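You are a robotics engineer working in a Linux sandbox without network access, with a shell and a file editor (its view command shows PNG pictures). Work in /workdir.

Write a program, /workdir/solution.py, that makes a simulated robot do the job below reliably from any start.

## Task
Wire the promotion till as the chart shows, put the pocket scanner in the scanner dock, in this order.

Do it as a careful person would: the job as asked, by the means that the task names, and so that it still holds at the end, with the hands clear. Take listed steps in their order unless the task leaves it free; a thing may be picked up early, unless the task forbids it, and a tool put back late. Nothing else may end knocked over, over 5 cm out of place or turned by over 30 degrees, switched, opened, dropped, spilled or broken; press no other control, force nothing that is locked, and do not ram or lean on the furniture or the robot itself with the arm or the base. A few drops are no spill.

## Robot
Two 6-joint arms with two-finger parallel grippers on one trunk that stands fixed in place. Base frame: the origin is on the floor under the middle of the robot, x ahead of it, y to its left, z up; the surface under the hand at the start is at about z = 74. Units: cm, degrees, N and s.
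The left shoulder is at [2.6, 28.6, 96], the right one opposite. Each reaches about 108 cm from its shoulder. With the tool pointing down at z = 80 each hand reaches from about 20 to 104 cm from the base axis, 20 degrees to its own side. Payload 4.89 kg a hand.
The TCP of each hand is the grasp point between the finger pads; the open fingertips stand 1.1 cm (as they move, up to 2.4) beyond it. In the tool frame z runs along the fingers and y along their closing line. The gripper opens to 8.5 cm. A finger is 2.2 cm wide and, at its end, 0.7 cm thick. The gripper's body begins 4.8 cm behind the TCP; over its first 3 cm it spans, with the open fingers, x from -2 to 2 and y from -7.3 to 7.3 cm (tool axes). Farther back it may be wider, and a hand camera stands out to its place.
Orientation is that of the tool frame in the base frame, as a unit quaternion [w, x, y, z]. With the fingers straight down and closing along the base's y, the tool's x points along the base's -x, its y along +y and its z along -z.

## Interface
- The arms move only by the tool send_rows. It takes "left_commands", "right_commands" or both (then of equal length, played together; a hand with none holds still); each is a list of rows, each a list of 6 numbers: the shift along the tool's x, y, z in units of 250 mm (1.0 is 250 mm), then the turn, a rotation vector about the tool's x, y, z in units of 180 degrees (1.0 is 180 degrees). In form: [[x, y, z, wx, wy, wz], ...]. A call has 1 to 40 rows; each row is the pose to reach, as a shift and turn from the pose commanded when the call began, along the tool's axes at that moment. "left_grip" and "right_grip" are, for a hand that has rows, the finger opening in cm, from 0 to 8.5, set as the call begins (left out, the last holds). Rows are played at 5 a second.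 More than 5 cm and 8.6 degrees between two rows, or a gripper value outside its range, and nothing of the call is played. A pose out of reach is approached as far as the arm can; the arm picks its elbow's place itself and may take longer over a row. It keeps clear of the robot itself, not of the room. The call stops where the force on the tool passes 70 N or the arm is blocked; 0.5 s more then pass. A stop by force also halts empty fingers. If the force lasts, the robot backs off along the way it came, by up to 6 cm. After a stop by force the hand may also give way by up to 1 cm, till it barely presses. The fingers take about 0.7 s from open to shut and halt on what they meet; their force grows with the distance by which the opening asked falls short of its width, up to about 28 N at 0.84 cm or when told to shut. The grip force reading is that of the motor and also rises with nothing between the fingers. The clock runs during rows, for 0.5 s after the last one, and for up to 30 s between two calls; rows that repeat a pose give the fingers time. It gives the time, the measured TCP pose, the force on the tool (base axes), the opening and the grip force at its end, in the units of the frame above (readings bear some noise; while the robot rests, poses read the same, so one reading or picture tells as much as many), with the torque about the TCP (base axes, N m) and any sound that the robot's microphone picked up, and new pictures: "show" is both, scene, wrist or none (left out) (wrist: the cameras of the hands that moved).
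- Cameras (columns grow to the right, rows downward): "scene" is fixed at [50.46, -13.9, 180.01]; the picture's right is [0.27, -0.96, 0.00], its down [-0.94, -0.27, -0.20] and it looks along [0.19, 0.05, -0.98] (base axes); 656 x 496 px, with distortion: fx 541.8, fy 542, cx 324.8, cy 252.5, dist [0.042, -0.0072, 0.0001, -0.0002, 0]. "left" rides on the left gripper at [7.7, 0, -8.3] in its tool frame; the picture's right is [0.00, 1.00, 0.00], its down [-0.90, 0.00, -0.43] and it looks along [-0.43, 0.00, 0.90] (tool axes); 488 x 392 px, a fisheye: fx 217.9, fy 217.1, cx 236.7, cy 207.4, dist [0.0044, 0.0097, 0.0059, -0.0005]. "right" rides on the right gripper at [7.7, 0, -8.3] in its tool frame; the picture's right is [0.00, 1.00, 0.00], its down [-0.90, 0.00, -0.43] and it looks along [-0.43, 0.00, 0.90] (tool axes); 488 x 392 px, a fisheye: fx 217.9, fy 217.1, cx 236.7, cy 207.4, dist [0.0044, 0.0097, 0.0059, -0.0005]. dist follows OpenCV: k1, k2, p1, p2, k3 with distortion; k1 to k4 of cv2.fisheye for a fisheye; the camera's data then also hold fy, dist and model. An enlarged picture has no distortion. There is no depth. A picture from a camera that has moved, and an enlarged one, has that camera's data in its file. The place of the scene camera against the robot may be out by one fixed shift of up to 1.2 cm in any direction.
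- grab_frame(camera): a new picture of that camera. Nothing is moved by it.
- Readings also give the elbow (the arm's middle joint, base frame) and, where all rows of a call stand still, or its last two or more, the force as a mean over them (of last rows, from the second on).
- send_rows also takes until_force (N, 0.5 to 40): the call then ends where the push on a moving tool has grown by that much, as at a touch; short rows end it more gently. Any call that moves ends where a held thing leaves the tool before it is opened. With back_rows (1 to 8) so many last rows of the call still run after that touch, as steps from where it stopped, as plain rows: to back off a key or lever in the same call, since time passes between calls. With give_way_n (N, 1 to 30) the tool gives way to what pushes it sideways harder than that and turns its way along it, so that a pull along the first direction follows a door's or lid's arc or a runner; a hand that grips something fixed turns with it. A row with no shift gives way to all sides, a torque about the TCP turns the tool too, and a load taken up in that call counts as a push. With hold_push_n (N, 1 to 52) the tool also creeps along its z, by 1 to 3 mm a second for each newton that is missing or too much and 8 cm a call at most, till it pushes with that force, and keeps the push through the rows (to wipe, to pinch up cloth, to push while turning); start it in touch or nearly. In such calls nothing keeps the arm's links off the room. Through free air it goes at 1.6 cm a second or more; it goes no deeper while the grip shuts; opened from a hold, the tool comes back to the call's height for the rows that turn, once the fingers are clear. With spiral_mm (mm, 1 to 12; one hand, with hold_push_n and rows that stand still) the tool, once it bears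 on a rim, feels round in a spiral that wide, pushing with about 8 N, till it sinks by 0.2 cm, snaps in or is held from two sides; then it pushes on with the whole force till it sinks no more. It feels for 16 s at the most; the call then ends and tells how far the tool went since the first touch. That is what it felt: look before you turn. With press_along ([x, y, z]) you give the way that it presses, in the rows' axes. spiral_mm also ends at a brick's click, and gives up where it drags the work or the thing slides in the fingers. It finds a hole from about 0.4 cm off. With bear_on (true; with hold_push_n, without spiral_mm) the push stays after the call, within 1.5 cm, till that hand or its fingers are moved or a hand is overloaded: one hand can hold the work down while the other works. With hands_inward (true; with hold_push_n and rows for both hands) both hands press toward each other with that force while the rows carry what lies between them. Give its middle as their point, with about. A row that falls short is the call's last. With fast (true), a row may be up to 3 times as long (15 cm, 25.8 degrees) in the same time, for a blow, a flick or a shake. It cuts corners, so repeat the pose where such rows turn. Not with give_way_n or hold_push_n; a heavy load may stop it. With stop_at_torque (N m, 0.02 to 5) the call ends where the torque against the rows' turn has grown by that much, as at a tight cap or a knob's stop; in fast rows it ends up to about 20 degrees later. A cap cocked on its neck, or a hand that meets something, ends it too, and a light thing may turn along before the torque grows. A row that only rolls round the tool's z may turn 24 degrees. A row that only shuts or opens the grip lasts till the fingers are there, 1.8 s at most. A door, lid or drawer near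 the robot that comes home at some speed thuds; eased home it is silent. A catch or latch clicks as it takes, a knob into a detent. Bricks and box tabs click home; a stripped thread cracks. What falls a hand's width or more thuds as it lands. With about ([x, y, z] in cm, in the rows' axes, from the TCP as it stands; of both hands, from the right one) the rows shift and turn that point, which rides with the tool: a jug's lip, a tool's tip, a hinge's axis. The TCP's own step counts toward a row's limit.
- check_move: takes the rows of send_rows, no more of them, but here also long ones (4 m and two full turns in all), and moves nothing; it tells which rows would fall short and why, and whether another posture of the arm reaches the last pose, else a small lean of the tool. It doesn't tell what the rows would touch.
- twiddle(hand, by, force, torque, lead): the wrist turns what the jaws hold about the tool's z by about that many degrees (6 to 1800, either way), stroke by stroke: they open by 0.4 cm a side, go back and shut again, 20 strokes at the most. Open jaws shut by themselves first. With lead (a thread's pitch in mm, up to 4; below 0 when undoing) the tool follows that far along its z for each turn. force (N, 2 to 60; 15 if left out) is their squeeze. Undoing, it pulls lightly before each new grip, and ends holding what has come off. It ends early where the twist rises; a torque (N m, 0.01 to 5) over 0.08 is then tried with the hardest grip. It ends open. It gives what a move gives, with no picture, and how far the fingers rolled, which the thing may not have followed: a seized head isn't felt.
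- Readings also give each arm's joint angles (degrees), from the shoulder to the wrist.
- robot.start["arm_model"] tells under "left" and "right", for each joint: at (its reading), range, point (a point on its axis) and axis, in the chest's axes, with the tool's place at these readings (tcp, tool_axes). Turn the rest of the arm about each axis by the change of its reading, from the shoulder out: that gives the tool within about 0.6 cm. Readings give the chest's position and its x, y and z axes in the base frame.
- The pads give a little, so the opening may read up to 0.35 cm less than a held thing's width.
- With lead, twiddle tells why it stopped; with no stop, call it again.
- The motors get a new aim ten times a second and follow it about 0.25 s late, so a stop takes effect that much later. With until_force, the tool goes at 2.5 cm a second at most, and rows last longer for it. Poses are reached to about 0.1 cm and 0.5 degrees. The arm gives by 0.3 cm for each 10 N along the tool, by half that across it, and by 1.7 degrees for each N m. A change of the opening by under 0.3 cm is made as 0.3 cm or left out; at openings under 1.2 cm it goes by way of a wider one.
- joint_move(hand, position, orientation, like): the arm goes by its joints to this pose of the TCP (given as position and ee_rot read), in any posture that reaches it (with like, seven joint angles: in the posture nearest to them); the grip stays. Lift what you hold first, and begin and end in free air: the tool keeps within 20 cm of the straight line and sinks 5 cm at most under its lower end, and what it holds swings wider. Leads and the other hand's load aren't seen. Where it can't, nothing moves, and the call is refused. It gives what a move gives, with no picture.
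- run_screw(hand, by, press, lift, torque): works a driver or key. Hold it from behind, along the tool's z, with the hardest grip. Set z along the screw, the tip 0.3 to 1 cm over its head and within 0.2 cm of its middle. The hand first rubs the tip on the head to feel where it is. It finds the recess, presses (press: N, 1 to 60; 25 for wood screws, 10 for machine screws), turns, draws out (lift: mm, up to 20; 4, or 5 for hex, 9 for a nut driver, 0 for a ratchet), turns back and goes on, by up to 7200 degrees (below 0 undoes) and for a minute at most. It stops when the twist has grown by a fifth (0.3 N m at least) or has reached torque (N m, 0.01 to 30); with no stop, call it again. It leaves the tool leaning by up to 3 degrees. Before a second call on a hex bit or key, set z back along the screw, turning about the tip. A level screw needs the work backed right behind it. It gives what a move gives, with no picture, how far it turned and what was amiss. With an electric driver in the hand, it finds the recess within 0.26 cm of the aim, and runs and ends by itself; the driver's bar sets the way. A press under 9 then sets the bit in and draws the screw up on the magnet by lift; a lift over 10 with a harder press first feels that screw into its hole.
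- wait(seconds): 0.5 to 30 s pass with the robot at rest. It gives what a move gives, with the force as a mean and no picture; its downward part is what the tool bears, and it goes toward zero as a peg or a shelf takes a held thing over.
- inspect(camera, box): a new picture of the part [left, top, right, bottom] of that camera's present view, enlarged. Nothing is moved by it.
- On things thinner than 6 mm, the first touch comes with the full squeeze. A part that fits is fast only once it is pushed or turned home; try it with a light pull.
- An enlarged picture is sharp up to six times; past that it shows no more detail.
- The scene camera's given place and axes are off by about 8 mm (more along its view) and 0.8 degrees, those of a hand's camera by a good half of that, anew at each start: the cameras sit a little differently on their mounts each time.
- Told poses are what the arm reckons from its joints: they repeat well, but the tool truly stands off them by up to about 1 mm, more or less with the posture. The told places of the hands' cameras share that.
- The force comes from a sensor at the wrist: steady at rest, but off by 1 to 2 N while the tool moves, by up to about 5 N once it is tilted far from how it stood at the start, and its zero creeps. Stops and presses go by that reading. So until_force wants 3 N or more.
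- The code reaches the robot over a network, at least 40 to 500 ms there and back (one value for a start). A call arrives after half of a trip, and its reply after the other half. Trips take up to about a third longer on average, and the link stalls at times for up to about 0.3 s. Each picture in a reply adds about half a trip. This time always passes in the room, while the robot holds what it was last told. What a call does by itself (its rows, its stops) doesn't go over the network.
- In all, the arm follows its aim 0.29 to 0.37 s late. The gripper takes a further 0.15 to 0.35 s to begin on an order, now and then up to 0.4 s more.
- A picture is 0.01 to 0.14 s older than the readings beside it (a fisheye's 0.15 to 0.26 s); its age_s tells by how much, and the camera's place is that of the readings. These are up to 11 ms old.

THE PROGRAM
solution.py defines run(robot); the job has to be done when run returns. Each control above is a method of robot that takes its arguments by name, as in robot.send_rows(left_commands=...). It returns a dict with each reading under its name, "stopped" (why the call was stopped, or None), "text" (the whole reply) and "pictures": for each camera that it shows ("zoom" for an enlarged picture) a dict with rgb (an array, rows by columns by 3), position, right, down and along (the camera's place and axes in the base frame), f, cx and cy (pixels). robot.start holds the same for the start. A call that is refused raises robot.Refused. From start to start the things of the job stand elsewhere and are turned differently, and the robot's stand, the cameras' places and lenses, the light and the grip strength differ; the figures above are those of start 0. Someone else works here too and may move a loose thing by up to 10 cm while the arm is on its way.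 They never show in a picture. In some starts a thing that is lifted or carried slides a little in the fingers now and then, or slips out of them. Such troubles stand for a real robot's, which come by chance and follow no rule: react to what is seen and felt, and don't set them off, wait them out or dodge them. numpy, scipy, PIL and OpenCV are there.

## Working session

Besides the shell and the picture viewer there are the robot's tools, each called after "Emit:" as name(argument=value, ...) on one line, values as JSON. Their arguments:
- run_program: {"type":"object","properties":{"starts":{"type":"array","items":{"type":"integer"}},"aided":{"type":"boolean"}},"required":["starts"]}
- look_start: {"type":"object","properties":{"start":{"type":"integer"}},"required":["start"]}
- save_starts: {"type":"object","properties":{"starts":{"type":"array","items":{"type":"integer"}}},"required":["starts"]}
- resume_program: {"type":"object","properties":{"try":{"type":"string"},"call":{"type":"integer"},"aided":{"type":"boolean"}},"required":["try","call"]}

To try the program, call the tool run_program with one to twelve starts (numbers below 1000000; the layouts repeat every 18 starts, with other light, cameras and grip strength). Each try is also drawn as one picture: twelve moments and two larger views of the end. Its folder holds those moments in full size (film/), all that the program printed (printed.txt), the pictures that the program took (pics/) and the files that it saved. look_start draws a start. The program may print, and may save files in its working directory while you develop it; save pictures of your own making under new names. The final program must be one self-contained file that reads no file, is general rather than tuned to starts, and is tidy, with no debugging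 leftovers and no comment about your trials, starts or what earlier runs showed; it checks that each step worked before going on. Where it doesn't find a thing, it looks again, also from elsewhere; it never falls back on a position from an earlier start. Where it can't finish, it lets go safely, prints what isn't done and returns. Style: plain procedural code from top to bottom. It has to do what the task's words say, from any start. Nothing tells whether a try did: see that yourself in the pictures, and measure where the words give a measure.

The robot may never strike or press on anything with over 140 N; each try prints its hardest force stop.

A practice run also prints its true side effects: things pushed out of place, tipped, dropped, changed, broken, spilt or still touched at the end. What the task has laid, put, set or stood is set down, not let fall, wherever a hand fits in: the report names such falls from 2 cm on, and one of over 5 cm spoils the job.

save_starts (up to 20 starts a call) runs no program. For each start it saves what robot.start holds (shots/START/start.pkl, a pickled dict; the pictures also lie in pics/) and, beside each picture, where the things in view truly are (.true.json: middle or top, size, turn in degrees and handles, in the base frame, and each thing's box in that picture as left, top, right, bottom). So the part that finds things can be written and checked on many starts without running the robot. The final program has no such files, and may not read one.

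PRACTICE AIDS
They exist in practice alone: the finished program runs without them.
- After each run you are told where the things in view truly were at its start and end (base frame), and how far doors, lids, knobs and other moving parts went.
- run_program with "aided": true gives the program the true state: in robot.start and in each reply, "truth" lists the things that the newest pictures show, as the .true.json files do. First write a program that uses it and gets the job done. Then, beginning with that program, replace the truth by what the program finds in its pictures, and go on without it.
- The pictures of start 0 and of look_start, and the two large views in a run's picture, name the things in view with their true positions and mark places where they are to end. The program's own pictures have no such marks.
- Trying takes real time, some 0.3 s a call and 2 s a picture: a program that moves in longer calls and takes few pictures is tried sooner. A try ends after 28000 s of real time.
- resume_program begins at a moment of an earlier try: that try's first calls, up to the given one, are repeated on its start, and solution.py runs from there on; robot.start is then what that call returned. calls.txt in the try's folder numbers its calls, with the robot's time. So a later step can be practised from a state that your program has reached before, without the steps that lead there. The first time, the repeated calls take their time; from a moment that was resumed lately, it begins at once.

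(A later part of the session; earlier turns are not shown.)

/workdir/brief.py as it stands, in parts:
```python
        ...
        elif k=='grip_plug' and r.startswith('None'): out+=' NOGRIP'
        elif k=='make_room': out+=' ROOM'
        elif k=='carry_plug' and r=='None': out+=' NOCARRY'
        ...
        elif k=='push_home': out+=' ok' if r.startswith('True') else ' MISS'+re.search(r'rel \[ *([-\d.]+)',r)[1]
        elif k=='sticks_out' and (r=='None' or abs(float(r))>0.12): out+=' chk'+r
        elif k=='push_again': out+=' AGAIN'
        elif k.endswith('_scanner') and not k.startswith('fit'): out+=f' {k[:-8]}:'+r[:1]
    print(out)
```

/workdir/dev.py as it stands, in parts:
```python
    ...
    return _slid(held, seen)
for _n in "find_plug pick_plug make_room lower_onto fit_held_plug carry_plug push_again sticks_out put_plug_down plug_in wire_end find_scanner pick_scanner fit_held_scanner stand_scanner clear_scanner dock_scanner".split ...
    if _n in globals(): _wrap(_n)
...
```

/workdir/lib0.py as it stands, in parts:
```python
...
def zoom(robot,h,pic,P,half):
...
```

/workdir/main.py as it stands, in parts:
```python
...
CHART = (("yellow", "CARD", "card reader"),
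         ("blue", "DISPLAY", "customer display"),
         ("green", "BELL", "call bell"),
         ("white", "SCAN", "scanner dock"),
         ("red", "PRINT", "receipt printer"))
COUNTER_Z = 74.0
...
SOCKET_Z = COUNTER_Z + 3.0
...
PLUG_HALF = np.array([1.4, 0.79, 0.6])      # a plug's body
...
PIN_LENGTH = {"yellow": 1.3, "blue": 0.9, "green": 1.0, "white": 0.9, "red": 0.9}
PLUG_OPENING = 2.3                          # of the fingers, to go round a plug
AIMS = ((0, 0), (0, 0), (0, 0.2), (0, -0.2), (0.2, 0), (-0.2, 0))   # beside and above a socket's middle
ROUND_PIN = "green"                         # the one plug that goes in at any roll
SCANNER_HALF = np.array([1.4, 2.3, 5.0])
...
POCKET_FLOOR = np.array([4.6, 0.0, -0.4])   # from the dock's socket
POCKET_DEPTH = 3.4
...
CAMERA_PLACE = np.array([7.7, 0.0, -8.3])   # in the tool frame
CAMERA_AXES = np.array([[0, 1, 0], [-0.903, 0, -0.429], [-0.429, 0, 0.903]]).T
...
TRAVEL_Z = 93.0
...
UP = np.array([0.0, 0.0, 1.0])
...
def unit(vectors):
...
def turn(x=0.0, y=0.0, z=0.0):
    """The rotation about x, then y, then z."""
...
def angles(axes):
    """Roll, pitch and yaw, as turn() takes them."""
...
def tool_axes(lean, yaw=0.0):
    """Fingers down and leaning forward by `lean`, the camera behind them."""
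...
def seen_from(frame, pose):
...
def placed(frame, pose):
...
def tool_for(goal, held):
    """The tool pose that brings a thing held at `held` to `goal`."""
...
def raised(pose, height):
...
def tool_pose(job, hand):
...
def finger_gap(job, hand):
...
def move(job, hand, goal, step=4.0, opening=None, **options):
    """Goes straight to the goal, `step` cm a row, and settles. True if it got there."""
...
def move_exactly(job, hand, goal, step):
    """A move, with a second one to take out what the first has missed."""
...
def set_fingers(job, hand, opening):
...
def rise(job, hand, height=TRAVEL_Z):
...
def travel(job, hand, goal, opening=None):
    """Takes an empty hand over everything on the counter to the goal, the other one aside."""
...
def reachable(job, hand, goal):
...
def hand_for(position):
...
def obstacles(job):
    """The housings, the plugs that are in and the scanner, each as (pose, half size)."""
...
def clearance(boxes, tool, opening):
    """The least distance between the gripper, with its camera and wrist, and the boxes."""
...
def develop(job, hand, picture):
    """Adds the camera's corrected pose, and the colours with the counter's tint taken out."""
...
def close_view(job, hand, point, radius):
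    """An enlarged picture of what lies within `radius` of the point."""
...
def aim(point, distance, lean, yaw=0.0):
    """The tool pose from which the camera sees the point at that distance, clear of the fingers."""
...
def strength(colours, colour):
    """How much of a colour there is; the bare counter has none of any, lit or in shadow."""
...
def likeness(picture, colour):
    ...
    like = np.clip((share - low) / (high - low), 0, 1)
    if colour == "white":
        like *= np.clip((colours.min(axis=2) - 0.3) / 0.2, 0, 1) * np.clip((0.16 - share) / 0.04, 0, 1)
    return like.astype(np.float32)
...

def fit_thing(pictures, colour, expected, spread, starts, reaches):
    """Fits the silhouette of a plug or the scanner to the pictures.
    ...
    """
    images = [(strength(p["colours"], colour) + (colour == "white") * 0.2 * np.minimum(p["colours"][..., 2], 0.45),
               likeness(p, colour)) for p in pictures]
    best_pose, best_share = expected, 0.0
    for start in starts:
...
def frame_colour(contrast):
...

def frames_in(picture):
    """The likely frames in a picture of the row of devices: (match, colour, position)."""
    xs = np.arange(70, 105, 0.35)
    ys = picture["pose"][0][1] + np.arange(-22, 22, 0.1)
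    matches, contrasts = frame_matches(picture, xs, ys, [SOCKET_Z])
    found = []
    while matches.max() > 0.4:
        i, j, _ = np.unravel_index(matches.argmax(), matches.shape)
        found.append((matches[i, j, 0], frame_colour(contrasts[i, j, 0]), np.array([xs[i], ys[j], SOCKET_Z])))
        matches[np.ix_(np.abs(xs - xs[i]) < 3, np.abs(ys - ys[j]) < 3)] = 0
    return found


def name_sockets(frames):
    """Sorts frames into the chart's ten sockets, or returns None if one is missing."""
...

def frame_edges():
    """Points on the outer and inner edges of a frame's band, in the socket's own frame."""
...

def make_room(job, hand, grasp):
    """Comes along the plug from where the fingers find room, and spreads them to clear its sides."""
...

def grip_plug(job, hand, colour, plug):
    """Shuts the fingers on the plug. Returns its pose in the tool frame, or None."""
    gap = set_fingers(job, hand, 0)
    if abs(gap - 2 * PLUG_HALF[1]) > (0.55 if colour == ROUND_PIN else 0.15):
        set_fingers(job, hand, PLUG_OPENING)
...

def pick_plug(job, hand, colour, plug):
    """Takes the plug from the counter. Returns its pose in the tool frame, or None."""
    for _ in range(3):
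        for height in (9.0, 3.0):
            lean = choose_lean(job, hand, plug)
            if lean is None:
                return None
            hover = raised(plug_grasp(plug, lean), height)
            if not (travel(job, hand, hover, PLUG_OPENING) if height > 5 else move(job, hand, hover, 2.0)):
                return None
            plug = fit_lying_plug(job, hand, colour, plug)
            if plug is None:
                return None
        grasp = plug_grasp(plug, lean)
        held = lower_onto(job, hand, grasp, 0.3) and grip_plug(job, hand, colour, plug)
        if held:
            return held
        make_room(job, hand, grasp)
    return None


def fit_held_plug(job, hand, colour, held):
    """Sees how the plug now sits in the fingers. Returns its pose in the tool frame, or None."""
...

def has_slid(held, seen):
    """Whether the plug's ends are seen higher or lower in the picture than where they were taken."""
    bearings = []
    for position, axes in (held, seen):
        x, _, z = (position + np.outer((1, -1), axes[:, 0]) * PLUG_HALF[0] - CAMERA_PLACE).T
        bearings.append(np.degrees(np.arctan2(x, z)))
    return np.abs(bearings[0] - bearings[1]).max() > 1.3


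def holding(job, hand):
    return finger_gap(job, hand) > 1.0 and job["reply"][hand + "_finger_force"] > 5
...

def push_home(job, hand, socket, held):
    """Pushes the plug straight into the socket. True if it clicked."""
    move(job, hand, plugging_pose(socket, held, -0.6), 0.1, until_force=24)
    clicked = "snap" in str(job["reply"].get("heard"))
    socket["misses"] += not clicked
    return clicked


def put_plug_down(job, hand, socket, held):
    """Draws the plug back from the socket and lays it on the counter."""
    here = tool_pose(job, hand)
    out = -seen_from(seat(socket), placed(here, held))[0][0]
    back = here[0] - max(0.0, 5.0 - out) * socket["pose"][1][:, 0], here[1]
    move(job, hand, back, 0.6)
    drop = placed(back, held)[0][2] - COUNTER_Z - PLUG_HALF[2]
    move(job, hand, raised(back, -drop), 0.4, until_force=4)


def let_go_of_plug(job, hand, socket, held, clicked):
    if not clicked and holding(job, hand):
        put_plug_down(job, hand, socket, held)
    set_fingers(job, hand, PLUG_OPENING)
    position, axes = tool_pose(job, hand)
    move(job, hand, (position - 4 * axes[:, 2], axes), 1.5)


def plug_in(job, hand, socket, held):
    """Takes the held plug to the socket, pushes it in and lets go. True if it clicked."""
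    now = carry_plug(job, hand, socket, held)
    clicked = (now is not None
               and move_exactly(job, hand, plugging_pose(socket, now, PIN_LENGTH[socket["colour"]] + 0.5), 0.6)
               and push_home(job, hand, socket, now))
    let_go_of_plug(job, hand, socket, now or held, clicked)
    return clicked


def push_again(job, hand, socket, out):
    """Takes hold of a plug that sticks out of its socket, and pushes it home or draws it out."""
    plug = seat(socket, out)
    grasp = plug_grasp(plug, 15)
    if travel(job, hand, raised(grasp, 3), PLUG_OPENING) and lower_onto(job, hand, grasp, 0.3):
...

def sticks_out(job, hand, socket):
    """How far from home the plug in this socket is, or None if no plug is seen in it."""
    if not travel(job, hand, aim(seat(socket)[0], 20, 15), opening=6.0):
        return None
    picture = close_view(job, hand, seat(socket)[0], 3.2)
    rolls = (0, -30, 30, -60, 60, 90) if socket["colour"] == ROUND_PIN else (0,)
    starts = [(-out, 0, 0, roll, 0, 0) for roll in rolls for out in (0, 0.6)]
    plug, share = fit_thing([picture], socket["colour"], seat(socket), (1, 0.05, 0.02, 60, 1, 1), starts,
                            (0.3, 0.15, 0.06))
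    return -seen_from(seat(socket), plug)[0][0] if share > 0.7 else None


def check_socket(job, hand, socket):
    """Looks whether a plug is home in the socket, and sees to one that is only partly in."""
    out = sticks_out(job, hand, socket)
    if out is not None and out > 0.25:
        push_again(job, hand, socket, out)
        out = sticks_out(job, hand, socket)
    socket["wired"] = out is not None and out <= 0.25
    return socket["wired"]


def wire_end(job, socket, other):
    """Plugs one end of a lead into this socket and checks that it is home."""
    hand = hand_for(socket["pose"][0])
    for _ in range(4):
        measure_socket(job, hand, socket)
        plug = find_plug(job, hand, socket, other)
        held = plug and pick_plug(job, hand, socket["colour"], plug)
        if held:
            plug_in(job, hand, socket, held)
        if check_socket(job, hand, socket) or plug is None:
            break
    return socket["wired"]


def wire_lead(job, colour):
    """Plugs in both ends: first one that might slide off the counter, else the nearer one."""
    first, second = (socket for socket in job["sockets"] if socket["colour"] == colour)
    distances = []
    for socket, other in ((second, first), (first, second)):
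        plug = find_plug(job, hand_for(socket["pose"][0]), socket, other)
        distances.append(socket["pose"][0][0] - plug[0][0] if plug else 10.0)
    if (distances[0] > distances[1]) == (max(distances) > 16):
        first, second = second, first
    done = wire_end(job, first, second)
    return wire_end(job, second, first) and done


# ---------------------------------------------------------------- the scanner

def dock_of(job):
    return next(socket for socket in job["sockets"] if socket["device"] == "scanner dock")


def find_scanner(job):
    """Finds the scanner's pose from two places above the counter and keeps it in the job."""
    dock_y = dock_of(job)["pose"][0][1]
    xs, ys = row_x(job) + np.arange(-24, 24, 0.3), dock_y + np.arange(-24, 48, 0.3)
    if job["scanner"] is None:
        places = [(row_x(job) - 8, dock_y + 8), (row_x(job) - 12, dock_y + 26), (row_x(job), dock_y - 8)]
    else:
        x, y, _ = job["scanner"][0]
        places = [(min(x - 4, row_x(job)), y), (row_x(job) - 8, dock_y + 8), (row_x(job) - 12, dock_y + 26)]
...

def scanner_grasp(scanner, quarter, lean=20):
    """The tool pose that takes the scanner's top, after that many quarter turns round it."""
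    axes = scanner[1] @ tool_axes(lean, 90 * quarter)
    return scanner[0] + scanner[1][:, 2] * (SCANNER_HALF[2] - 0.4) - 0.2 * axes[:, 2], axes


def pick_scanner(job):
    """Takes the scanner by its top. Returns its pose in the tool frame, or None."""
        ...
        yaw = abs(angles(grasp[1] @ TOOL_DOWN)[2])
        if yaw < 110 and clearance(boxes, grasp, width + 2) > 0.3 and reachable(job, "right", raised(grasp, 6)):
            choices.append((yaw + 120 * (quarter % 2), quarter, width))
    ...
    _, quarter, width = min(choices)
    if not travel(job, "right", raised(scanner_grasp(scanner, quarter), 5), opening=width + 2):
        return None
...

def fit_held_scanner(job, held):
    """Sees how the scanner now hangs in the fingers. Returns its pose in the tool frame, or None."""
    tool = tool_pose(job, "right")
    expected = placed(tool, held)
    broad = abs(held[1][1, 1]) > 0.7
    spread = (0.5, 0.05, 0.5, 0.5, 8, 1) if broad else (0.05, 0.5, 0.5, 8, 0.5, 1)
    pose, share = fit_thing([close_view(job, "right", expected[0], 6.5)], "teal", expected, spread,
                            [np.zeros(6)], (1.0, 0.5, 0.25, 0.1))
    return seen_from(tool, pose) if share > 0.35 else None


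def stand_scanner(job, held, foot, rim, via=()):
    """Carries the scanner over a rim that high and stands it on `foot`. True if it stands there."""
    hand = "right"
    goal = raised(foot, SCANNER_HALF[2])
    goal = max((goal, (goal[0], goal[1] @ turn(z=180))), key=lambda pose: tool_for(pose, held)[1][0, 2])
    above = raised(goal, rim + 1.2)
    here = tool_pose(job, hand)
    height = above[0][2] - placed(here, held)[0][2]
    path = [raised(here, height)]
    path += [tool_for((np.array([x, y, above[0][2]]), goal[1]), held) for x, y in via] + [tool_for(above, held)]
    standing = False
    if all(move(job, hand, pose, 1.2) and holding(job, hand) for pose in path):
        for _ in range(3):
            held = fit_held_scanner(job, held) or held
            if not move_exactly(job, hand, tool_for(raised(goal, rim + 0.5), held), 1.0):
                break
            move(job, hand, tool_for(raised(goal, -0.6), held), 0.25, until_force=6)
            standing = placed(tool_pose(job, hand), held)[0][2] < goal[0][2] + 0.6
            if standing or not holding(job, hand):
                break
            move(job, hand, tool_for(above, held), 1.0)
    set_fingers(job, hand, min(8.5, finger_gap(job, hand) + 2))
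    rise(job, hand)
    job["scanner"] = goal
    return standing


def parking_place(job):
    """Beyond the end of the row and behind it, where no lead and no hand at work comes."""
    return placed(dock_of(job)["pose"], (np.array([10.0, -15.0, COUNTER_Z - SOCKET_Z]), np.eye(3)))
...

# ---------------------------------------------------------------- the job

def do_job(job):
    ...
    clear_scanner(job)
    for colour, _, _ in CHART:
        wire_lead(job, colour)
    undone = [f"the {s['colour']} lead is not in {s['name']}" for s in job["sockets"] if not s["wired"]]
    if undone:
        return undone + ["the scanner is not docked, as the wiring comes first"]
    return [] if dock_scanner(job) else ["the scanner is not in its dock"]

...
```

```bash
cd /workdir && cat > t9.py <<'EOF'
from t8 import *
def frames_z(picture,zs,xs,least=0.3):
    ys = picture["pose"][0][1] + np.arange(-22, 22, 0.1)
    matches, contrasts = M.frame_matches(picture, xs, ys, zs)
    found = []
    while matches.max() > least:
        i, j, k = np.unravel_index(matches.argmax(), matches.shape)
        found.append((round(float(matches[i, j, k]),2), M.frame_colour(contrasts[i, j, k]), [round(float(v),1) for v in (xs[i], ys[j], zs[k])], M.unit(contrasts[i,j,k]).round(2).tolist() if M.frame_colour(contrasts[i, j, k]) is None else ''))
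        matches[np.ix_(np.abs(xs - xs[i]) < 3, np.abs(ys - ys[j]) < 3)] = 0
    return found
job={'tint':{},'mounting':{'left':np.zeros(6),'right':np.zeros(6)}}
for f in sorted(glob.glob(sys.argv[1]+'/pics/*zoom.png'))[:int(sys.argv[2])]:
    p=loadpic(f); hand='left' if p['position'][1]>0 else 'right'
    p=M.develop(job,hand,p)
    print(f[-12:-9],*[f"{m} {c} {q} {e};" for m,c,q,e in frames_z(p,np.arange(75,78.5,0.1),np.arange(80,83,0.5))])
print(job['tint'])
EOF
python3 t9.py runs/010_start2 18; grep -h calibrate runs/010*/printed.txt runs/009*/printed.txt| cut -c1-200 | awk '{print $3, $(NF-6),$(NF-5),$(NF-4),$(NF-3),$(NF-2),$(NF-1),$NF}' | head -12
```

```text
004 0.82 white [81.0, 13.9, 77.1] ; 0.75 red [80.5, -4.6, 77.3] ; 0.73 red [81.0, 9.6, 77.0] ; 0.34 green [81.0, 0.1, 75.4] ; 0.3 green [80.5, -8.3, 75.7] ;
006 0.36 green [80.5, -3.2, 75.8] ; 0.35 white [80.5, -19.5, 77.4] ;
009
012 0.83 yellow [82.5, 26.1, 75.7] ; 0.82 white [82.5, 13.4, 75.6] ; 0.75 red [82.0, -4.9, 75.9] ; 0.74 red [82.0, 9.2, 75.9] ; 0.7 blue [82.0, 21.7, 76.0] ; 0.64 green [82.0, 17.6, 75.9] ;
015 0.85 yellow [82.0, 26.1, 75.9] ; 0.82 yellow [82.5, 37.2, 75.6] ; 0.82 blue [82.0, 21.9, 75.9] ; 0.75 blue [82.0, 48.0, 76.0] ; 0.62 green [82.0, 17.7, 75.8] ; 0.39 white [82.0, 13.5, 75.9] ;
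018 0.86 yellow [81.5, 37.4, 76.2] ; 0.77 blue [81.5, 48.2, 76.2] ; 0.74 green [82.5, 58.7, 75.6] ;
022 0.87 white [82.0, 13.4, 76.0] ; 0.79 red [82.0, -4.8, 75.9] ; 0.76 red [82.0, 9.2, 76.0] ; 0.71 green [82.0, 17.5, 76.0] ;
026 0.78 red [80.5, -4.6, 77.3] ; 0.38 white [80.0, -19.4, 77.7] ;
029 0.7 white [80.0, -19.8, 77.7] ;
032 0.87 white [82.0, 13.5, 76.0] ; 0.83 yellow [82.0, 26.0, 76.0] ; 0.78 red [81.5, 9.5, 76.3] ; 0.78 green [82.5, 17.6, 75.6] ; 0.68 blue [82.0, 21.8, 76.0] ;
035 0.88 yellow [81.5, 26.4, 76.3] ; 0.83 yellow [82.0, 37.2, 76.0] ; 0.77 blue [82.0, 48.1, 76.0] ;
038 0.8 blue [81.5, 48.5, 76.3] ; 0.78 green [82.5, 58.7, 75.6] ;
041 0.72 red [81.0, -4.6, 77.1] ; 0.54 white [80.0, -19.5, 77.6] ; 0.32 green [81.0, -1.6, 75.5] ;
044 0.64 white [80.5, -19.6, 77.4] ;
047
050 0.84 white [82.0, 13.3, 75.9] ; 0.72 red [82.0, -4.9, 75.9] ; 0.7 blue [82.0, 21.6, 75.9] ; 0.69 red [82.5, 9.2, 75.6] ; 0.61 green [82.5, 17.6, 75.6] ; 0.31 green [80.5, -1.6, 75.2] ;
053 0.85 white [82.0, 13.4, 75.9] ; 0.84 yellow [82.5, 37.1, 75.7] ; 0.81 yellow [82.5, 26.0, 75.7] ; 0.75 blue [81.5, 21.8, 76.2] ; 0.74 red [82.0, 9.2, 75.9] ; 0.66 green [82.5, 17.5, 75.6] ;
056 0.84 yellow [82.0, 37.1, 75.9] ; 0.81 yellow [82.0, 26.0, 75.9] ; 0.75 blue [82.0, 48.1, 75.9] ; 0.72 green [81.5, 58.2, 76.2] ;
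{'right': array([1.11, 1.03, 0.86], dtype=float32), 'left': array([1.09, 1.04, 0.87], dtype=float32)}
left True [-0.04 0.33 -0.09 0.17 -0.31 -0.16]
right True [-0.36 -0.2 0.24 -0.06 0.44 -0.17]
left [ 0.39 0.23 0.33 -0.46 -0.42 -0.44]
right True [-0.28 -0.26 -0.69 0.17 0.08 0.34]
left 0.28 -0.18 0.99 -0.49 0.07 0.2 ]
right [ 0.05 0.18 0.2 -0.08 -0.57 -0.23]
left True [-0.31 -0.25 -0.57 0.06 0.34 -0.28]
right [ 0.37 0.08 0.23 -0.47 0.08 -0.25]
left [ 0.01 0.23 0.46 -0.03 -0.02 -0.19]
right True [-0.09 -0.25 0.61 -0.42 0.19 -0.09]
left True [-0.12 0.24 -0.33 0.12 -0.05 0.45]
right [ 0.13 0.06 -0.71 0.41 -0.09 -0.12]
```

```bash
cd /workdir && cat > t10.py <<'EOF'
import glob,sys,numpy as np
import main as M
from ov import load
np.set_printoptions(precision=2,suppress=True,linewidth=200)
_l=M.likeness
def lk(p,c): return np.maximum(_l(p,'teal'),_l(p,'red')) if c=='teal' else _l(p,c)
for f in sorted(glob.glob('runs/0[01][890]_*/fit*.pkl')):
    d=load(f)
    if d['who']!='fit_held_scanner': continue
    out=f[5:-4]
    for L,reaches in ((_l,d['reaches']),(lk,d['reaches']),(lk,(0.3,0.15,0.08))):
        M.likeness=L
        pose,share=M.fit_thing(d['pics'],'teal',d['expected'],d['spread'],d['starts'],reaches)
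        rel=M.seen_from(d['expected'],pose)
        out+=f" | {share:.2f} {pose[0]-d['truth']['centre']} p{M.angles(rel[1])[1]:.1f}"
    print(out, 'kin',d['expected'][0]-d['truth']['centre'])
EOF
python3 t10.py
```

```text
008_start4/fit003 | 0.79 [ 0.15  0.03 -0.92] p-2.9 | 0.79 [ 0.15  0.03 -0.92] p-2.9 | 0.82 [ 0.11  0.03 -0.23] p1.6 kin [ 0.28  0.08 -0.38]
009_start0/fit003 | 0.72 [-0.09 -0.03  0.08] p1.2 | 0.72 [-0.09 -0.03  0.08] p1.2 | 0.54 [ 0.02 -0.04  1.19] p0.5 kin [-0.1  -0.01  1.89]
009_start0/fit080 | 0.86 [ 0.03 -0.14 -0.14] p0.5 | 0.86 [ 0.03 -0.14 -0.13] p0.5 | 0.85 [ 0.03 -0.14 -0.13] p0.5 kin [-0.07 -0.01 -0.04]
009_start1/fit003 | 0.89 [ 0.17 -0.15 -0.13] p0.4 | 0.89 [ 0.17 -0.15 -0.13] p0.4 | 0.89 [ 0.17 -0.15 -0.13] p0.4 kin [ 0.11 -0.08 -0.01]
009_start12/fit003 | 0.84 [-0.06  0.36 -0.06] p-0.1 | 0.84 [-0.06  0.36 -0.06] p-0.1 | 0.84 [-0.06  0.35 -0.05] p-0.1 kin [0.01 0.05 0.06]
009_start17/fit003 | 0.85 [ 0.17  0.06 -0.13] p0.5 | 0.85 [ 0.17  0.07 -0.13] p0.4 | 0.84 [ 0.17  0.07 -0.13] p0.5 kin [-0.08 -0.01  0.02]
009_start4/fit003 | 0.80 [ 0.09  0.06 -0.18] p1.2 | 0.80 [ 0.09  0.06 -0.18] p1.2 | 0.79 [ 0.09  0.06 -0.18] p1.3 kin [-0.02  0.07 -0.03]
010_start1/fit003 | 0.92 [ 0.12 -0.14 -0.16] p0.6 | 0.92 [ 0.12 -0.14 -0.16] p0.6 | 0.92 [ 0.12 -0.14 -0.16] p0.6 kin [ 0.04 -0.04 -0.02]
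010_start1/fit049 | 0.74 [ 0.25 -0.07 -0.84] p-3.9 | 0.85 [ 0.18 -0.09 -0.1 ] p0.8 | 0.85 [ 0.18 -0.09 -0.1 ] p0.8 kin [ 0.08  0.02 -0.06]
010_start1/fit050 | 0.73 [ 0.27 -0.12 -0.93] p0.1 | 0.73 [ 0.27 -0.12 -0.93] p0.1 | 0.72 [ 0.28 -0.13 -0.93] p0.2 kin [ 0.23 -0.12 -0.84]
010_start1/fit051 | 0.73 [ 0.19 -0.14 -0.86] p0.1 | 0.73 [ 0.19 -0.14 -0.86] p0.1 | 0.73 [ 0.19 -0.15 -0.86] p0.0 kin [ 0.17 -0.12 -0.86]
010_start12/fit003 | 0.85 [-0.11  0.29 -0.08] p0.2 | 0.85 [-0.11  0.29 -0.08] p0.2 | 0.85 [-0.11  0.29 -0.08] p0.2 kin [-0.01  0.05  0.02]
010_start12/fit050 | 0.71 [ 0.12  0.1  -0.78] p-3.9 | 0.90 [ 0.02  0.12 -0.07] p0.8 | 0.90 [ 0.02  0.12 -0.07] p0.8 kin [-0.06  0.04  0.01]
010_start12/fit051 | 0.71 [ 0.04  0.16 -0.92] p-0.1 | 0.71 [ 0.04  0.16 -0.92] p-0.1 | 0.70 [ 0.05  0.16 -0.93] p-0.1 kin [ 0.02  0.13 -0.83]
010_start12/fit052 | 0.70 [ 0.07  0.17 -0.88] p0.2 | 0.70 [ 0.07  0.17 -0.88] p0.2 | 0.70 [ 0.08  0.16 -0.88] p0.2 kin [ 0.03  0.19 -0.89]
010_start17/fit003 | 0.81 [ 0.21 -0.01 -0.13] p0.7 | 0.81 [ 0.21 -0.01 -0.13] p0.7 | 0.81 [ 0.22 -0.01 -0.13] p0.7 kin [-0.03 -0.08  0.04]
010_start17/fit054 | 0.88 [ 0.2   0.04 -0.1 ] p0.7 | 0.88 [ 0.2   0.04 -0.1 ] p0.7 | 0.87 [ 0.2   0.04 -0.1 ] p0.7 kin [0.06 0.02 0.05]
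010_start4/fit003 | 0.42 [-0.07  0.06  0.67] p7.5 | 0.42 [-0.07  0.06  0.67] p7.5 | 0.78 [ 0.    0.02 -0.14] p1.1 kin [ 0.02  0.1  -0.01]
010_start4/fit004 | 0.83 [ 0.02  0.05 -0.06] p-6.8 | 0.83 [ 0.02  0.05 -0.06] p-6.8 | 0.84 [ 0.03  0.05 -0.06] p-6.8 kin [-0.17  0.08  0.69]
010_start4/fit050 | 0.87 [-0.11 -0.01 -0.06] p0.5 | 0.87 [-0.11 -0.01 -0.06] p0.5 | 0.88 [-0.1  -0.01 -0.06] p0.6 kin [-0.23  0.06  0.06]
010_start7/fit051 | 0.84 [ 0.14 -0.22 -0.04] p0.6 | 0.84 [ 0.14 -0.22 -0.04] p0.6 | 0.85 [ 0.14 -0.22 -0.04] p0.6 kin [-0.09 -0.06 -0.01]
```

```bash
cd /workdir && python3 - <<'EOF'
s=open('main.py').read()
def rep(a,b,n=1):
    global s
    assert s.count(a)>=1,a
    s=s.replace(a,b)
# survey
a=s.index('def frames_in('); b=s.index('def name_sockets(')
s=s[:a]+'''def frames_in(picture):
    """The likely frames in a picture of the row of devices: (match, colour, position)."""
    xs = np.arange(70, 105, 0.8)
    ys = picture["pose"][0][1] + np.arange(-22, 22, 0.1)
    matches, contrasts = frame_matches(picture, xs, ys, SOCKET_Z + np.arange(-1.5, 1.55, 0.1))
    found = []
    while matches.max() > 0.42:
        i, j, k = np.unravel_index(matches.argmax(), matches.shape)
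        found.append((matches[i, j, k], frame_colour(contrasts[i, j, k]), np.array([xs[i], ys[j], SOCKET_Z])))
        matches[np.ix_(np.abs(xs - xs[i]) < 5, np.abs(ys - ys[j]) < 3)] = 0
    return found


'''+s[b:]
a=s.index('def name_sockets('); b=s.index('def frame_edges(')
s=s[:a]+'''def row_of(frames):
    """The x of the row in which the clearest frames lie."""
    return np.median([position[0] for _, _, position in sorted(frames, key=lambda frame: -frame[0])[:12]])


def name_sockets(frames):
    """Sorts frames into the chart's ten sockets; there are none if one is missing."""
    chosen = []
    for _, colour, (x, y, z) in sorted(frames, key=lambda frame: -frame[0]):
        if abs(x - row_of(frames)) < 3.5 and all(abs(y - other[1]) > 2.8 for _, other in chosen):
            chosen.append((colour, np.array([row_of(frames), y, z])))
    pairs = [[position for name, position in chosen if name == colour][:2] for colour, _, _ in CHART]
    if min(map(len, pairs)) < 2:
        return []
    till_y = np.median([position[1] for pair in pairs for position in pair])
    sockets = []
    for (colour, label, device), pair in zip(CHART, pairs):
        on_till, on_device = sorted(pair, key=lambda position: abs(position[1] - till_y))
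        for name, housing, position in ((f"the till's {label} socket", "till", on_till),
                                        (f"the {device}", device, on_device)):
            sockets.append({"colour": colour, "name": name, "device": housing,
                            "pose": (position, np.eye(3)), "wired": False, "misses": 0})
    return sockets


def find_sockets(job):
    """Looks along the row of devices, and again from other places till all sockets are seen."""
    frames = []
    for back, aside in ((20, 0), (13, 8), (18, -8), (11, 3)):
        x = (row_of(frames) if frames else 84) - back
        for y in np.array([-2, -20, -38, 12, 32, 52]) + aside:
            hand = hand_for((x, y))
            if travel(job, hand, (np.array([x, y, TRAVEL_Z]), tool_axes(35)), opening=8.5):
                ahead = placed(tool_pose(job, hand), (CAMERA_PLACE + 30 * CAMERA_AXES[:, 2], np.eye(3)))[0]
                frames += [frame for frame in frames_in(close_view(job, hand, ahead + 2 * UP, 14)) if frame[1]]
        job["sockets"] = name_sockets(frames)
        if job["sockets"]:
            return True
    return False


'''+s[b:]
rep('''    if colour == "white":
        like *=''','''    if colour == "white":
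        like *=''')
rep('''    images = [(strength(p["colours"], colour) + (colour == "white") * 0.2 * np.minimum(p["colours"][..., 2], 0.45),
               likeness(p, colour)) for p in pictures]
''','''    images = [edge_images(p, colour) for p in pictures]
''')
rep('''def fit_thing(''','''def edge_images(picture, colour):
    """A score that falls at the edge of a thing of that colour, and where its inside is."""
    score, inside = strength(picture["colours"], colour), likeness(picture, colour)
    if colour == "white":
        score = score + 0.2 * np.minimum(picture["colours"][..., 2], 0.45)
    if colour == "teal":
        inside = np.maximum(inside, likeness(picture, "red"))    # the scanner's window
    return score, inside


def fit_thing(''')
a=s.index('def make_room('); b=s.index('def grip_plug(')
s=s[:a]+'''def sidle_up(job, hand, grasp):
    """Comes along the plug to the grasp from where the fingers find room. True if they got there."""
    ahead = np.cross(grasp[1][:, 1], UP)
    for distance in (-2.4, 2.4, -4.0, -5.5):
        move(job, hand, raised(tool_pose(job, hand), 1.2), 1.0)
        entry = grasp[0] + distance * ahead, grasp[1]
        if clearance(obstacles(job), entry, PLUG_OPENING) > 0.3 and lower_onto(job, hand, entry, 0.55):
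            level = max(0.0, tool_pose(job, hand)[0][2] - grasp[0][2])
            return move(job, hand, raised(grasp, level), 0.3, until_force=12)
    return False


'''+s[b:]
a=s.index('def pick_plug('); b=s.index('def fit_held_plug(')
s=s[:a]+'''def pick_plug(job, hand, colour, plug):
    """Takes the plug from the counter. Returns its pose in the tool frame, or None."""
    for height in (9.0, 3.0):
        lean = choose_lean(job, hand, plug)
        if lean is None:
            return None
        hover = raised(plug_grasp(plug, lean), height)
        if not (travel(job, hand, hover, PLUG_OPENING) if height > 5 else move(job, hand, hover, 2.0)):
            return None
        plug = fit_lying_plug(job, hand, colour, plug)
        if plug is None:
            return None
    grasp = plug_grasp(plug, lean)
    if lower_onto(job, hand, grasp, 0.3) or sidle_up(job, hand, grasp):
        return grip_plug(job, hand, plug, colour == ROUND_PIN)
    return None


'''+s[b:]
rep('''def grip_plug(job, hand, colour, plug):
    """Shuts the fingers on the plug. Returns its pose in the tool frame, or None."""
    gap = set_fingers(job, hand, 0)
    if abs(gap - 2 * PLUG_HALF[1]) > (0.55 if colour == ROUND_PIN else 0.15):''','''def grip_plug(job, hand, plug, any_roll):
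    """Shuts the fingers on the plug. Returns its pose in the tool frame, or None."""
    if abs(set_fingers(job, hand, 0) - 2 * PLUG_HALF[1]) > (0.55 if any_roll else 0.15):''')
a=s.index('def has_slid('); b=s.index('def holding(')
s=s[:a]+'''def has_slid(held, seen):
    """Whether the plug's front is seen higher or lower in the picture than where it was taken."""
    before, now = (position + axes[:, 0] * PLUG_HALF[0] - CAMERA_PLACE for position, axes in (held, seen))
    return abs(np.degrees(np.arctan2(now[0], now[2]) - np.arctan2(before[0], before[2]))) > 1.2


'''+s[b:]
a=s.index('def push_home('); b=s.index('def sticks_out(')
s=s[:a]+'''def push_home(job, hand, socket, held):
    """Pushes the plug straight into the socket. True if it clicked."""
    move(job, hand, plugging_pose(socket, held, -0.6), 0.1, until_force=24)
    return "snap" in str(job["reply"].get("heard"))


def put_plug_down(job, hand, socket, held):
    """Draws the plug back from the socket and lays it on the counter."""
    here = tool_pose(job, hand)
    out = -seen_from(seat(socket), placed(here, held))[0][0]
    back = here[0] - max(0.0, 5.0 - out) * socket["pose"][1][:, 0], here[1]
    move(job, hand, back, 0.6)
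    drop = placed(back, held)[0][2] - COUNTER_Z - PLUG_HALF[2]
    move(job, hand, raised(back, -drop), 0.4, until_force=4)


def let_go_of_plug(job, hand):
    set_fingers(job, hand, PLUG_OPENING)
    position, axes = tool_pose(job, hand)
    move(job, hand, (position - 4 * axes[:, 2], axes), 1.5)


def plug_in(job, hand, socket, held):
    """Takes the held plug to the socket and pushes it in; if it doesn't click, lays it down again."""
    now = carry_plug(job, hand, socket, held)
    clicked = False
    if now and move_exactly(job, hand, plugging_pose(socket, now, PIN_LENGTH[socket["colour"]] + 0.5), 0.6):
        clicked = push_home(job, hand, socket, now)
        socket["misses"] += not clicked
    if not clicked and holding(job, hand):
        put_plug_down(job, hand, socket, now or held)
    let_go_of_plug(job, hand)
    return clicked


def push_again(job, hand, socket, out, last_try):
    """Takes hold of a plug that sticks out and pushes it home. If the last try fails, draws it out."""
    plug = seat(socket, out)
    grasp = plug_grasp(plug, 15)
    if travel(job, hand, raised(grasp, 3), PLUG_OPENING + 0.5) and lower_onto(job, hand, grasp, 0.3):
        held = grip_plug(job, hand, plug, True)
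        if held and not push_home(job, hand, {**socket, "misses": 0}, held) and last_try:
            put_plug_down(job, hand, socket, held)
    let_go_of_plug(job, hand)


'''+s[b:]
a=s.index('def sticks_out('); b=s.index('def wire_lead(')
s=s[:a]+'''def sticks_out(job, hand, socket):
    """How far from home the plug in this socket is, or None if no plug is seen in it."""
    rolls = (0, -30, 30, -60, 60, 90) if socket["colour"] == ROUND_PIN else (0,)
    starts = [(-out, 0, 0, roll, 0, 0) for roll in rolls for out in (0, 0.4, 0.8)]
    for lean, yaw in ((15, 0), (20, 25)):
        if travel(job, hand, aim(seat(socket)[0], 20, lean, yaw), opening=6.0):
            plug, share = fit_thing([close_view(job, hand, seat(socket)[0], 3.2)], socket["colour"], seat(socket),
                                    (1, 0.15, 0.03, 60, 2, 4), starts, (0.3, 0.15, 0.06))
            if share > 0.7:
                return -seen_from(seat(socket), plug)[0][0]
    return None


def check_socket(job, socket):
    """Looks whether a plug is home in the socket, and sees to one that is only partly in."""
    hand = hand_for(socket["pose"][0])
    out = sticks_out(job, hand, socket)
    for last_try in (False, True):
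        if out is not None and out > HOME_WITHIN:
            push_again(job, hand, socket, out, last_try)
            out = sticks_out(job, hand, socket)
    socket["wired"] = out is not None and out <= HOME_WITHIN
    return socket["wired"]


def wire_end(job, socket, other):
    """Plugs one end of a lead into this socket and checks that it is home."""
    hand = hand_for(socket["pose"][0])
    for _ in range(4):
        if socket["wired"]:
            break
        measure_socket(job, hand, socket)
        plug = find_plug(job, hand, socket, other)
        if plug is None:
            break
        held = pick_plug(job, hand, socket["colour"], plug)
        if held:
            plug_in(job, hand, socket, held)
            check_socket(job, socket)


'''+s[b:]
a=s.index('def wire_lead('); b=s.index('# ---------------------------------------------------------------- the scanner')
s=s[:a]+'''def wire_lead(job, colour):
    """Plugs in both ends: first one that might slide off the counter, else the nearer one."""
    first, second = (socket for socket in job["sockets"] if socket["colour"] == colour)
    if not first["wired"] and not second["wired"]:
        distances = []
        for socket, other in ((second, first), (first, second)):
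            plug = find_plug(job, hand_for(socket["pose"][0]), socket, other)
            distances.append(socket["pose"][0][0] - plug[0][0] if plug else 10.0)
        if (distances[0] > distances[1]) == (max(distances) > 16):
            first, second = second, first
    wire_end(job, first, second)
    wire_end(job, second, first)


def wire_till(job):
    """Wires the leads in the chart's order, then checks every socket and makes good what is amiss."""
    for _ in range(3):
        for colour, _, _ in CHART:
            wire_lead(job, colour)
        for socket in sorted(job["sockets"], key=lambda socket: -socket["pose"][0][1]):
            check_socket(job, socket)
        if all(socket["wired"] for socket in job["sockets"]):
            return True
    return False


'''+s[b:]
rep('''ROUND_PIN = "green" ''','''HOME_WITHIN = 0.17                          # a plug that is seen to stick out by more isn't home
ROUND_PIN = "green" ''')
# scanner
a=s.index('def scanner_grasp('); b=s.index('def pick_scanner(')
s=s[:a]+'''def scanner_grasp(scanner, quarter, lean=20):
    """The tool pose that takes the scanner's upper part, after that many quarter turns round it."""
    axes = scanner[1] @ tool_axes(lean, 90 * quarter)
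    return scanner[0] + scanner[1][:, 2] * (SCANNER_HALF[2] - 2.2) - 0.5 * axes[:, 2], axes


'''+s[b:]
rep('raised(scanner_grasp(scanner, quarter), 5)','raised(scanner_grasp(scanner, quarter), 6.5)')
rep('reachable(job, "right", raised(grasp, 6))','reachable(job, "right", raised(grasp, 7.5))')
a=s.index('def fit_held_scanner('); b=s.index('# ---------------------------------------------------------------- the job')
s=s[:a]+'''def fit_held_scanner(job, held):
    """The scanner's pose in the tool frame: as it was taken, unless it is seen to have slid."""
    tool = tool_pose(job, "right")
    expected = placed(tool, held)
    broad = abs(held[1][1, 1]) > 0.7
    spread = (0.5, 0.05, 1, 0.5, 8, 1) if broad else (0.05, 0.5, 1, 8, 0.5, 1)
    starts = [(0, 0, -slide, tilt * (not broad), tilt * broad, 0) for slide in (0, 1, 2, 3) for tilt in (0, -10, 10)]
    seen, share = fit_thing([close_view(job, "right", expected[0], 6.5)], "teal", expected, spread, starts,
                            (0.5, 0.25, 0.1))
    foot = np.array([0, 0, -SCANNER_HALF[2]]), np.eye(3)
    slid = np.linalg.norm(placed(seen, foot)[0] - placed(expected, foot)[0]) > 0.6
    return seen_from(tool, seen) if slid and share > 0.55 else held


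def carry_scanner(job, held, above):
    """Carries the scanner to that pose, in front of the devices if they are in the way."""
    here = tool_pose(job, "right")
    x, y, z = placed(here, held)[0]
    level = max(z, above[0][2])
    path = [raised(here, level - z)]
    if y > above[0][1] + 5 and x < row_x(job):
        lane = min(x, row_x(job) - 6)
        path += [tool_for((np.array([lane, at, level]), above[1]), held) for at in (y, above[0][1])]
    path.append(tool_for(raised(above, level - above[0][2]), held))
    return all(move(job, "right", pose, 1.2) and holding(job, "right") for pose in path)


def stand_scanner(job, held, foot, rim):
    """Carries the scanner over a rim that high and stands it on `foot`. True if it stands there."""
    goal = raised(foot, SCANNER_HALF[2])
    goal = max((goal, (goal[0], goal[1] @ turn(z=180))), key=lambda pose: tool_for(pose, held)[1][0, 2])
    now = held
    for x, y in ((0, 0), (0, 0), (0.35, 0), (-0.35, 0), (0, 0.35), (0, -0.35)):
        target = goal[0] + (x, y, 0), goal[1]
        arrived = carry_scanner(job, now, raised(target, rim + 1.2))
        if not holding(job, "right"):
            return False
        now = fit_held_scanner(job, held)
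        if arrived and move_exactly(job, "right", tool_for(raised(target, rim + 0.5), now), 1.0):
            move(job, "right", tool_for(raised(target, -0.6), now), 0.25, until_force=6)
            if placed(tool_pose(job, "right"), now)[0][2] < goal[0][2] + 0.6:
                job["scanner"] = goal
                return True
    return False


def let_go_of_scanner(job, held):
    """Opens the fingers, but only once the scanner rests on something."""
    if job["scanner"] is None and holding(job, "right"):
        here = tool_pose(job, "right")
        drop = placed(here, held)[0][2] - SCANNER_HALF[2] - COUNTER_Z
        move(job, "right", raised(here, -drop - 0.5), 0.25, until_force=5)
    set_fingers(job, "right", min(8.5, finger_gap(job, "right") + 2))
    rise(job, "right")


def parking_place(job):
    """Beyond the end of the row and behind it, where no lead and no hand at work comes."""
    return placed(dock_of(job)["pose"], (np.array([10.0, -15.0, COUNTER_Z - SOCKET_Z]), np.eye(3)))


def clear_scanner(job):
    """Stands the scanner out of the way of the wiring."""
    for _ in range(4):
        if not find_scanner(job):
            return False
        foot = parking_place(job)
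        x, y, _ = job["scanner"][0]
        if x > row_x(job) + 5 and y < foot[0][1] + 5:
            return True
        held = pick_scanner(job)
        if held:
            stand_scanner(job, held, foot, 0.6)
            let_go_of_scanner(job, held)
    return False


def is_docked(job, floor):
    """Whether the scanner is seen standing on the floor of the dock's pocket."""
    expected = raised(floor, SCANNER_HALF[2])
    pictures = [close_view(job, "right", expected[0], 7.5) for yaw in (-25, 25)
                if travel(job, "right", aim(expected[0], 28, 18, yaw), opening=8.5)]
    if not pictures:
        return False
    seen, share = fit_thing(pictures, "teal", expected, (0.3, 0.3, 0.5, 2, 2, 3), [np.zeros(6)], (0.5, 0.25, 0.1))
    return share > 0.4 and np.linalg.norm(seen[0] - expected[0]) < 1.0


def dock_scanner(job):
    """Puts the scanner into the dock's pocket and checks that it stands in it."""
    floor = placed(dock_of(job)["pose"], (POCKET_FLOOR, np.eye(3)))
    for _ in range(4):
        held = find_scanner(job) and pick_scanner(job)
        if not held:
            continue
        if not stand_scanner(job, held, floor, POCKET_DEPTH) and holding(job, "right"):
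            stand_scanner(job, held, parking_place(job), 0.6)
        let_go_of_scanner(job, held)
        if is_docked(job, floor):
            return True
    return False


'''+s[b:]
rep('''    for colour, _, _ in CHART:
        wire_lead(job, colour)
    undone = [f"the {s['colour']} lead is not in {s['name']}" for s in job["sockets"] if not s["wired"]]
    if undone:
        return undone + ["the scanner is not docked, as the wiring comes first"]
''','''    if not wire_till(job):
        undone = [f"the {s['colour']} lead is not in {s['name']}" for s in job["sockets"] if not s["wired"]]
        return undone + ["the scanner is not docked, as the wiring comes first"]
''')
open('main.py','w').write(s)
d=open('dev.py').read()
d=d.replace('make_room','sidle_up').replace(' dock_scanner"',' dock_scanner is_docked carry_scanner"')
open('dev.py','w').write(d)
b=open('brief.py').read()
b=b.replace("elif k=='make_room': out+=' ROOM'","elif k=='sidle_up': out+=' SIDLE'+r[:1]\n        elif k=='is_docked': out+=' docked:'+r[:1]").replace("and not k.startswith('fit')","and not k.startswith('fit') and r[:1] in 'FN'")
b=b.replace("out+=' chk'+r","out+=' chk'+re.search(r'(\\w+)( socket)?/(\\w)',l).expand(r'(\\1/\\3)')+r")
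open('brief.py','w').write(b)
EOF
./mk.sh; time python3 t8.py runs/010_start2 6
```

```text
004_zoom.png [(0.88, 'white', [80.4, 13.6]), (0.82, 'red', [80.4, 9.4]), (0.72, 'red', [81.2, -4.7]), (0.44, 'white', [94.8, -8.5])]
006_zoom.png []
009_zoom.png []
012_zoom.png [(0.82, 'yellow', [82.0, 25.9]), (0.81, 'white', [82.0, 13.4]), (0.75, 'red', [82.0, -4.9]), (0.74, 'red', [82.0, 9.2]), (0.7, 'blue', [82.0, 21.7]), (0.64, 'green', [82.0, 17.6])]
015_zoom.png [(0.85, 'yellow', [82.0, 26.1]), (0.82, 'blue', [82.0, 21.9]), (0.78, 'blue', [82.8, 48.4]), (0.78, 'yellow', [82.0, 37.1]), (0.62, 'green', [82.0, 17.7])]
018_zoom.png [(0.81, 'yellow', [82.0, 37.1]), (0.75, 'blue', [82.0, 48.1]), (0.7, 'green', [82.0, 58.6])]
real	0m5.697s
user	0m5.795s
sys	0m0.072s
```

```bash
cd /workdir && python3 - <<'EOF'
s=open('main.py').read()
s=s.replace('''                job["scanner"] = goal
                return True
    return False
''','''                job["scanner"] = goal
                return True
            move(job, "right", tool_for(raised(target, rim + 1.2), now), 1.0)
    return False
''')
open('main.py','w').write(s)
EOF
./mk.sh
```

```text
(no output)
```

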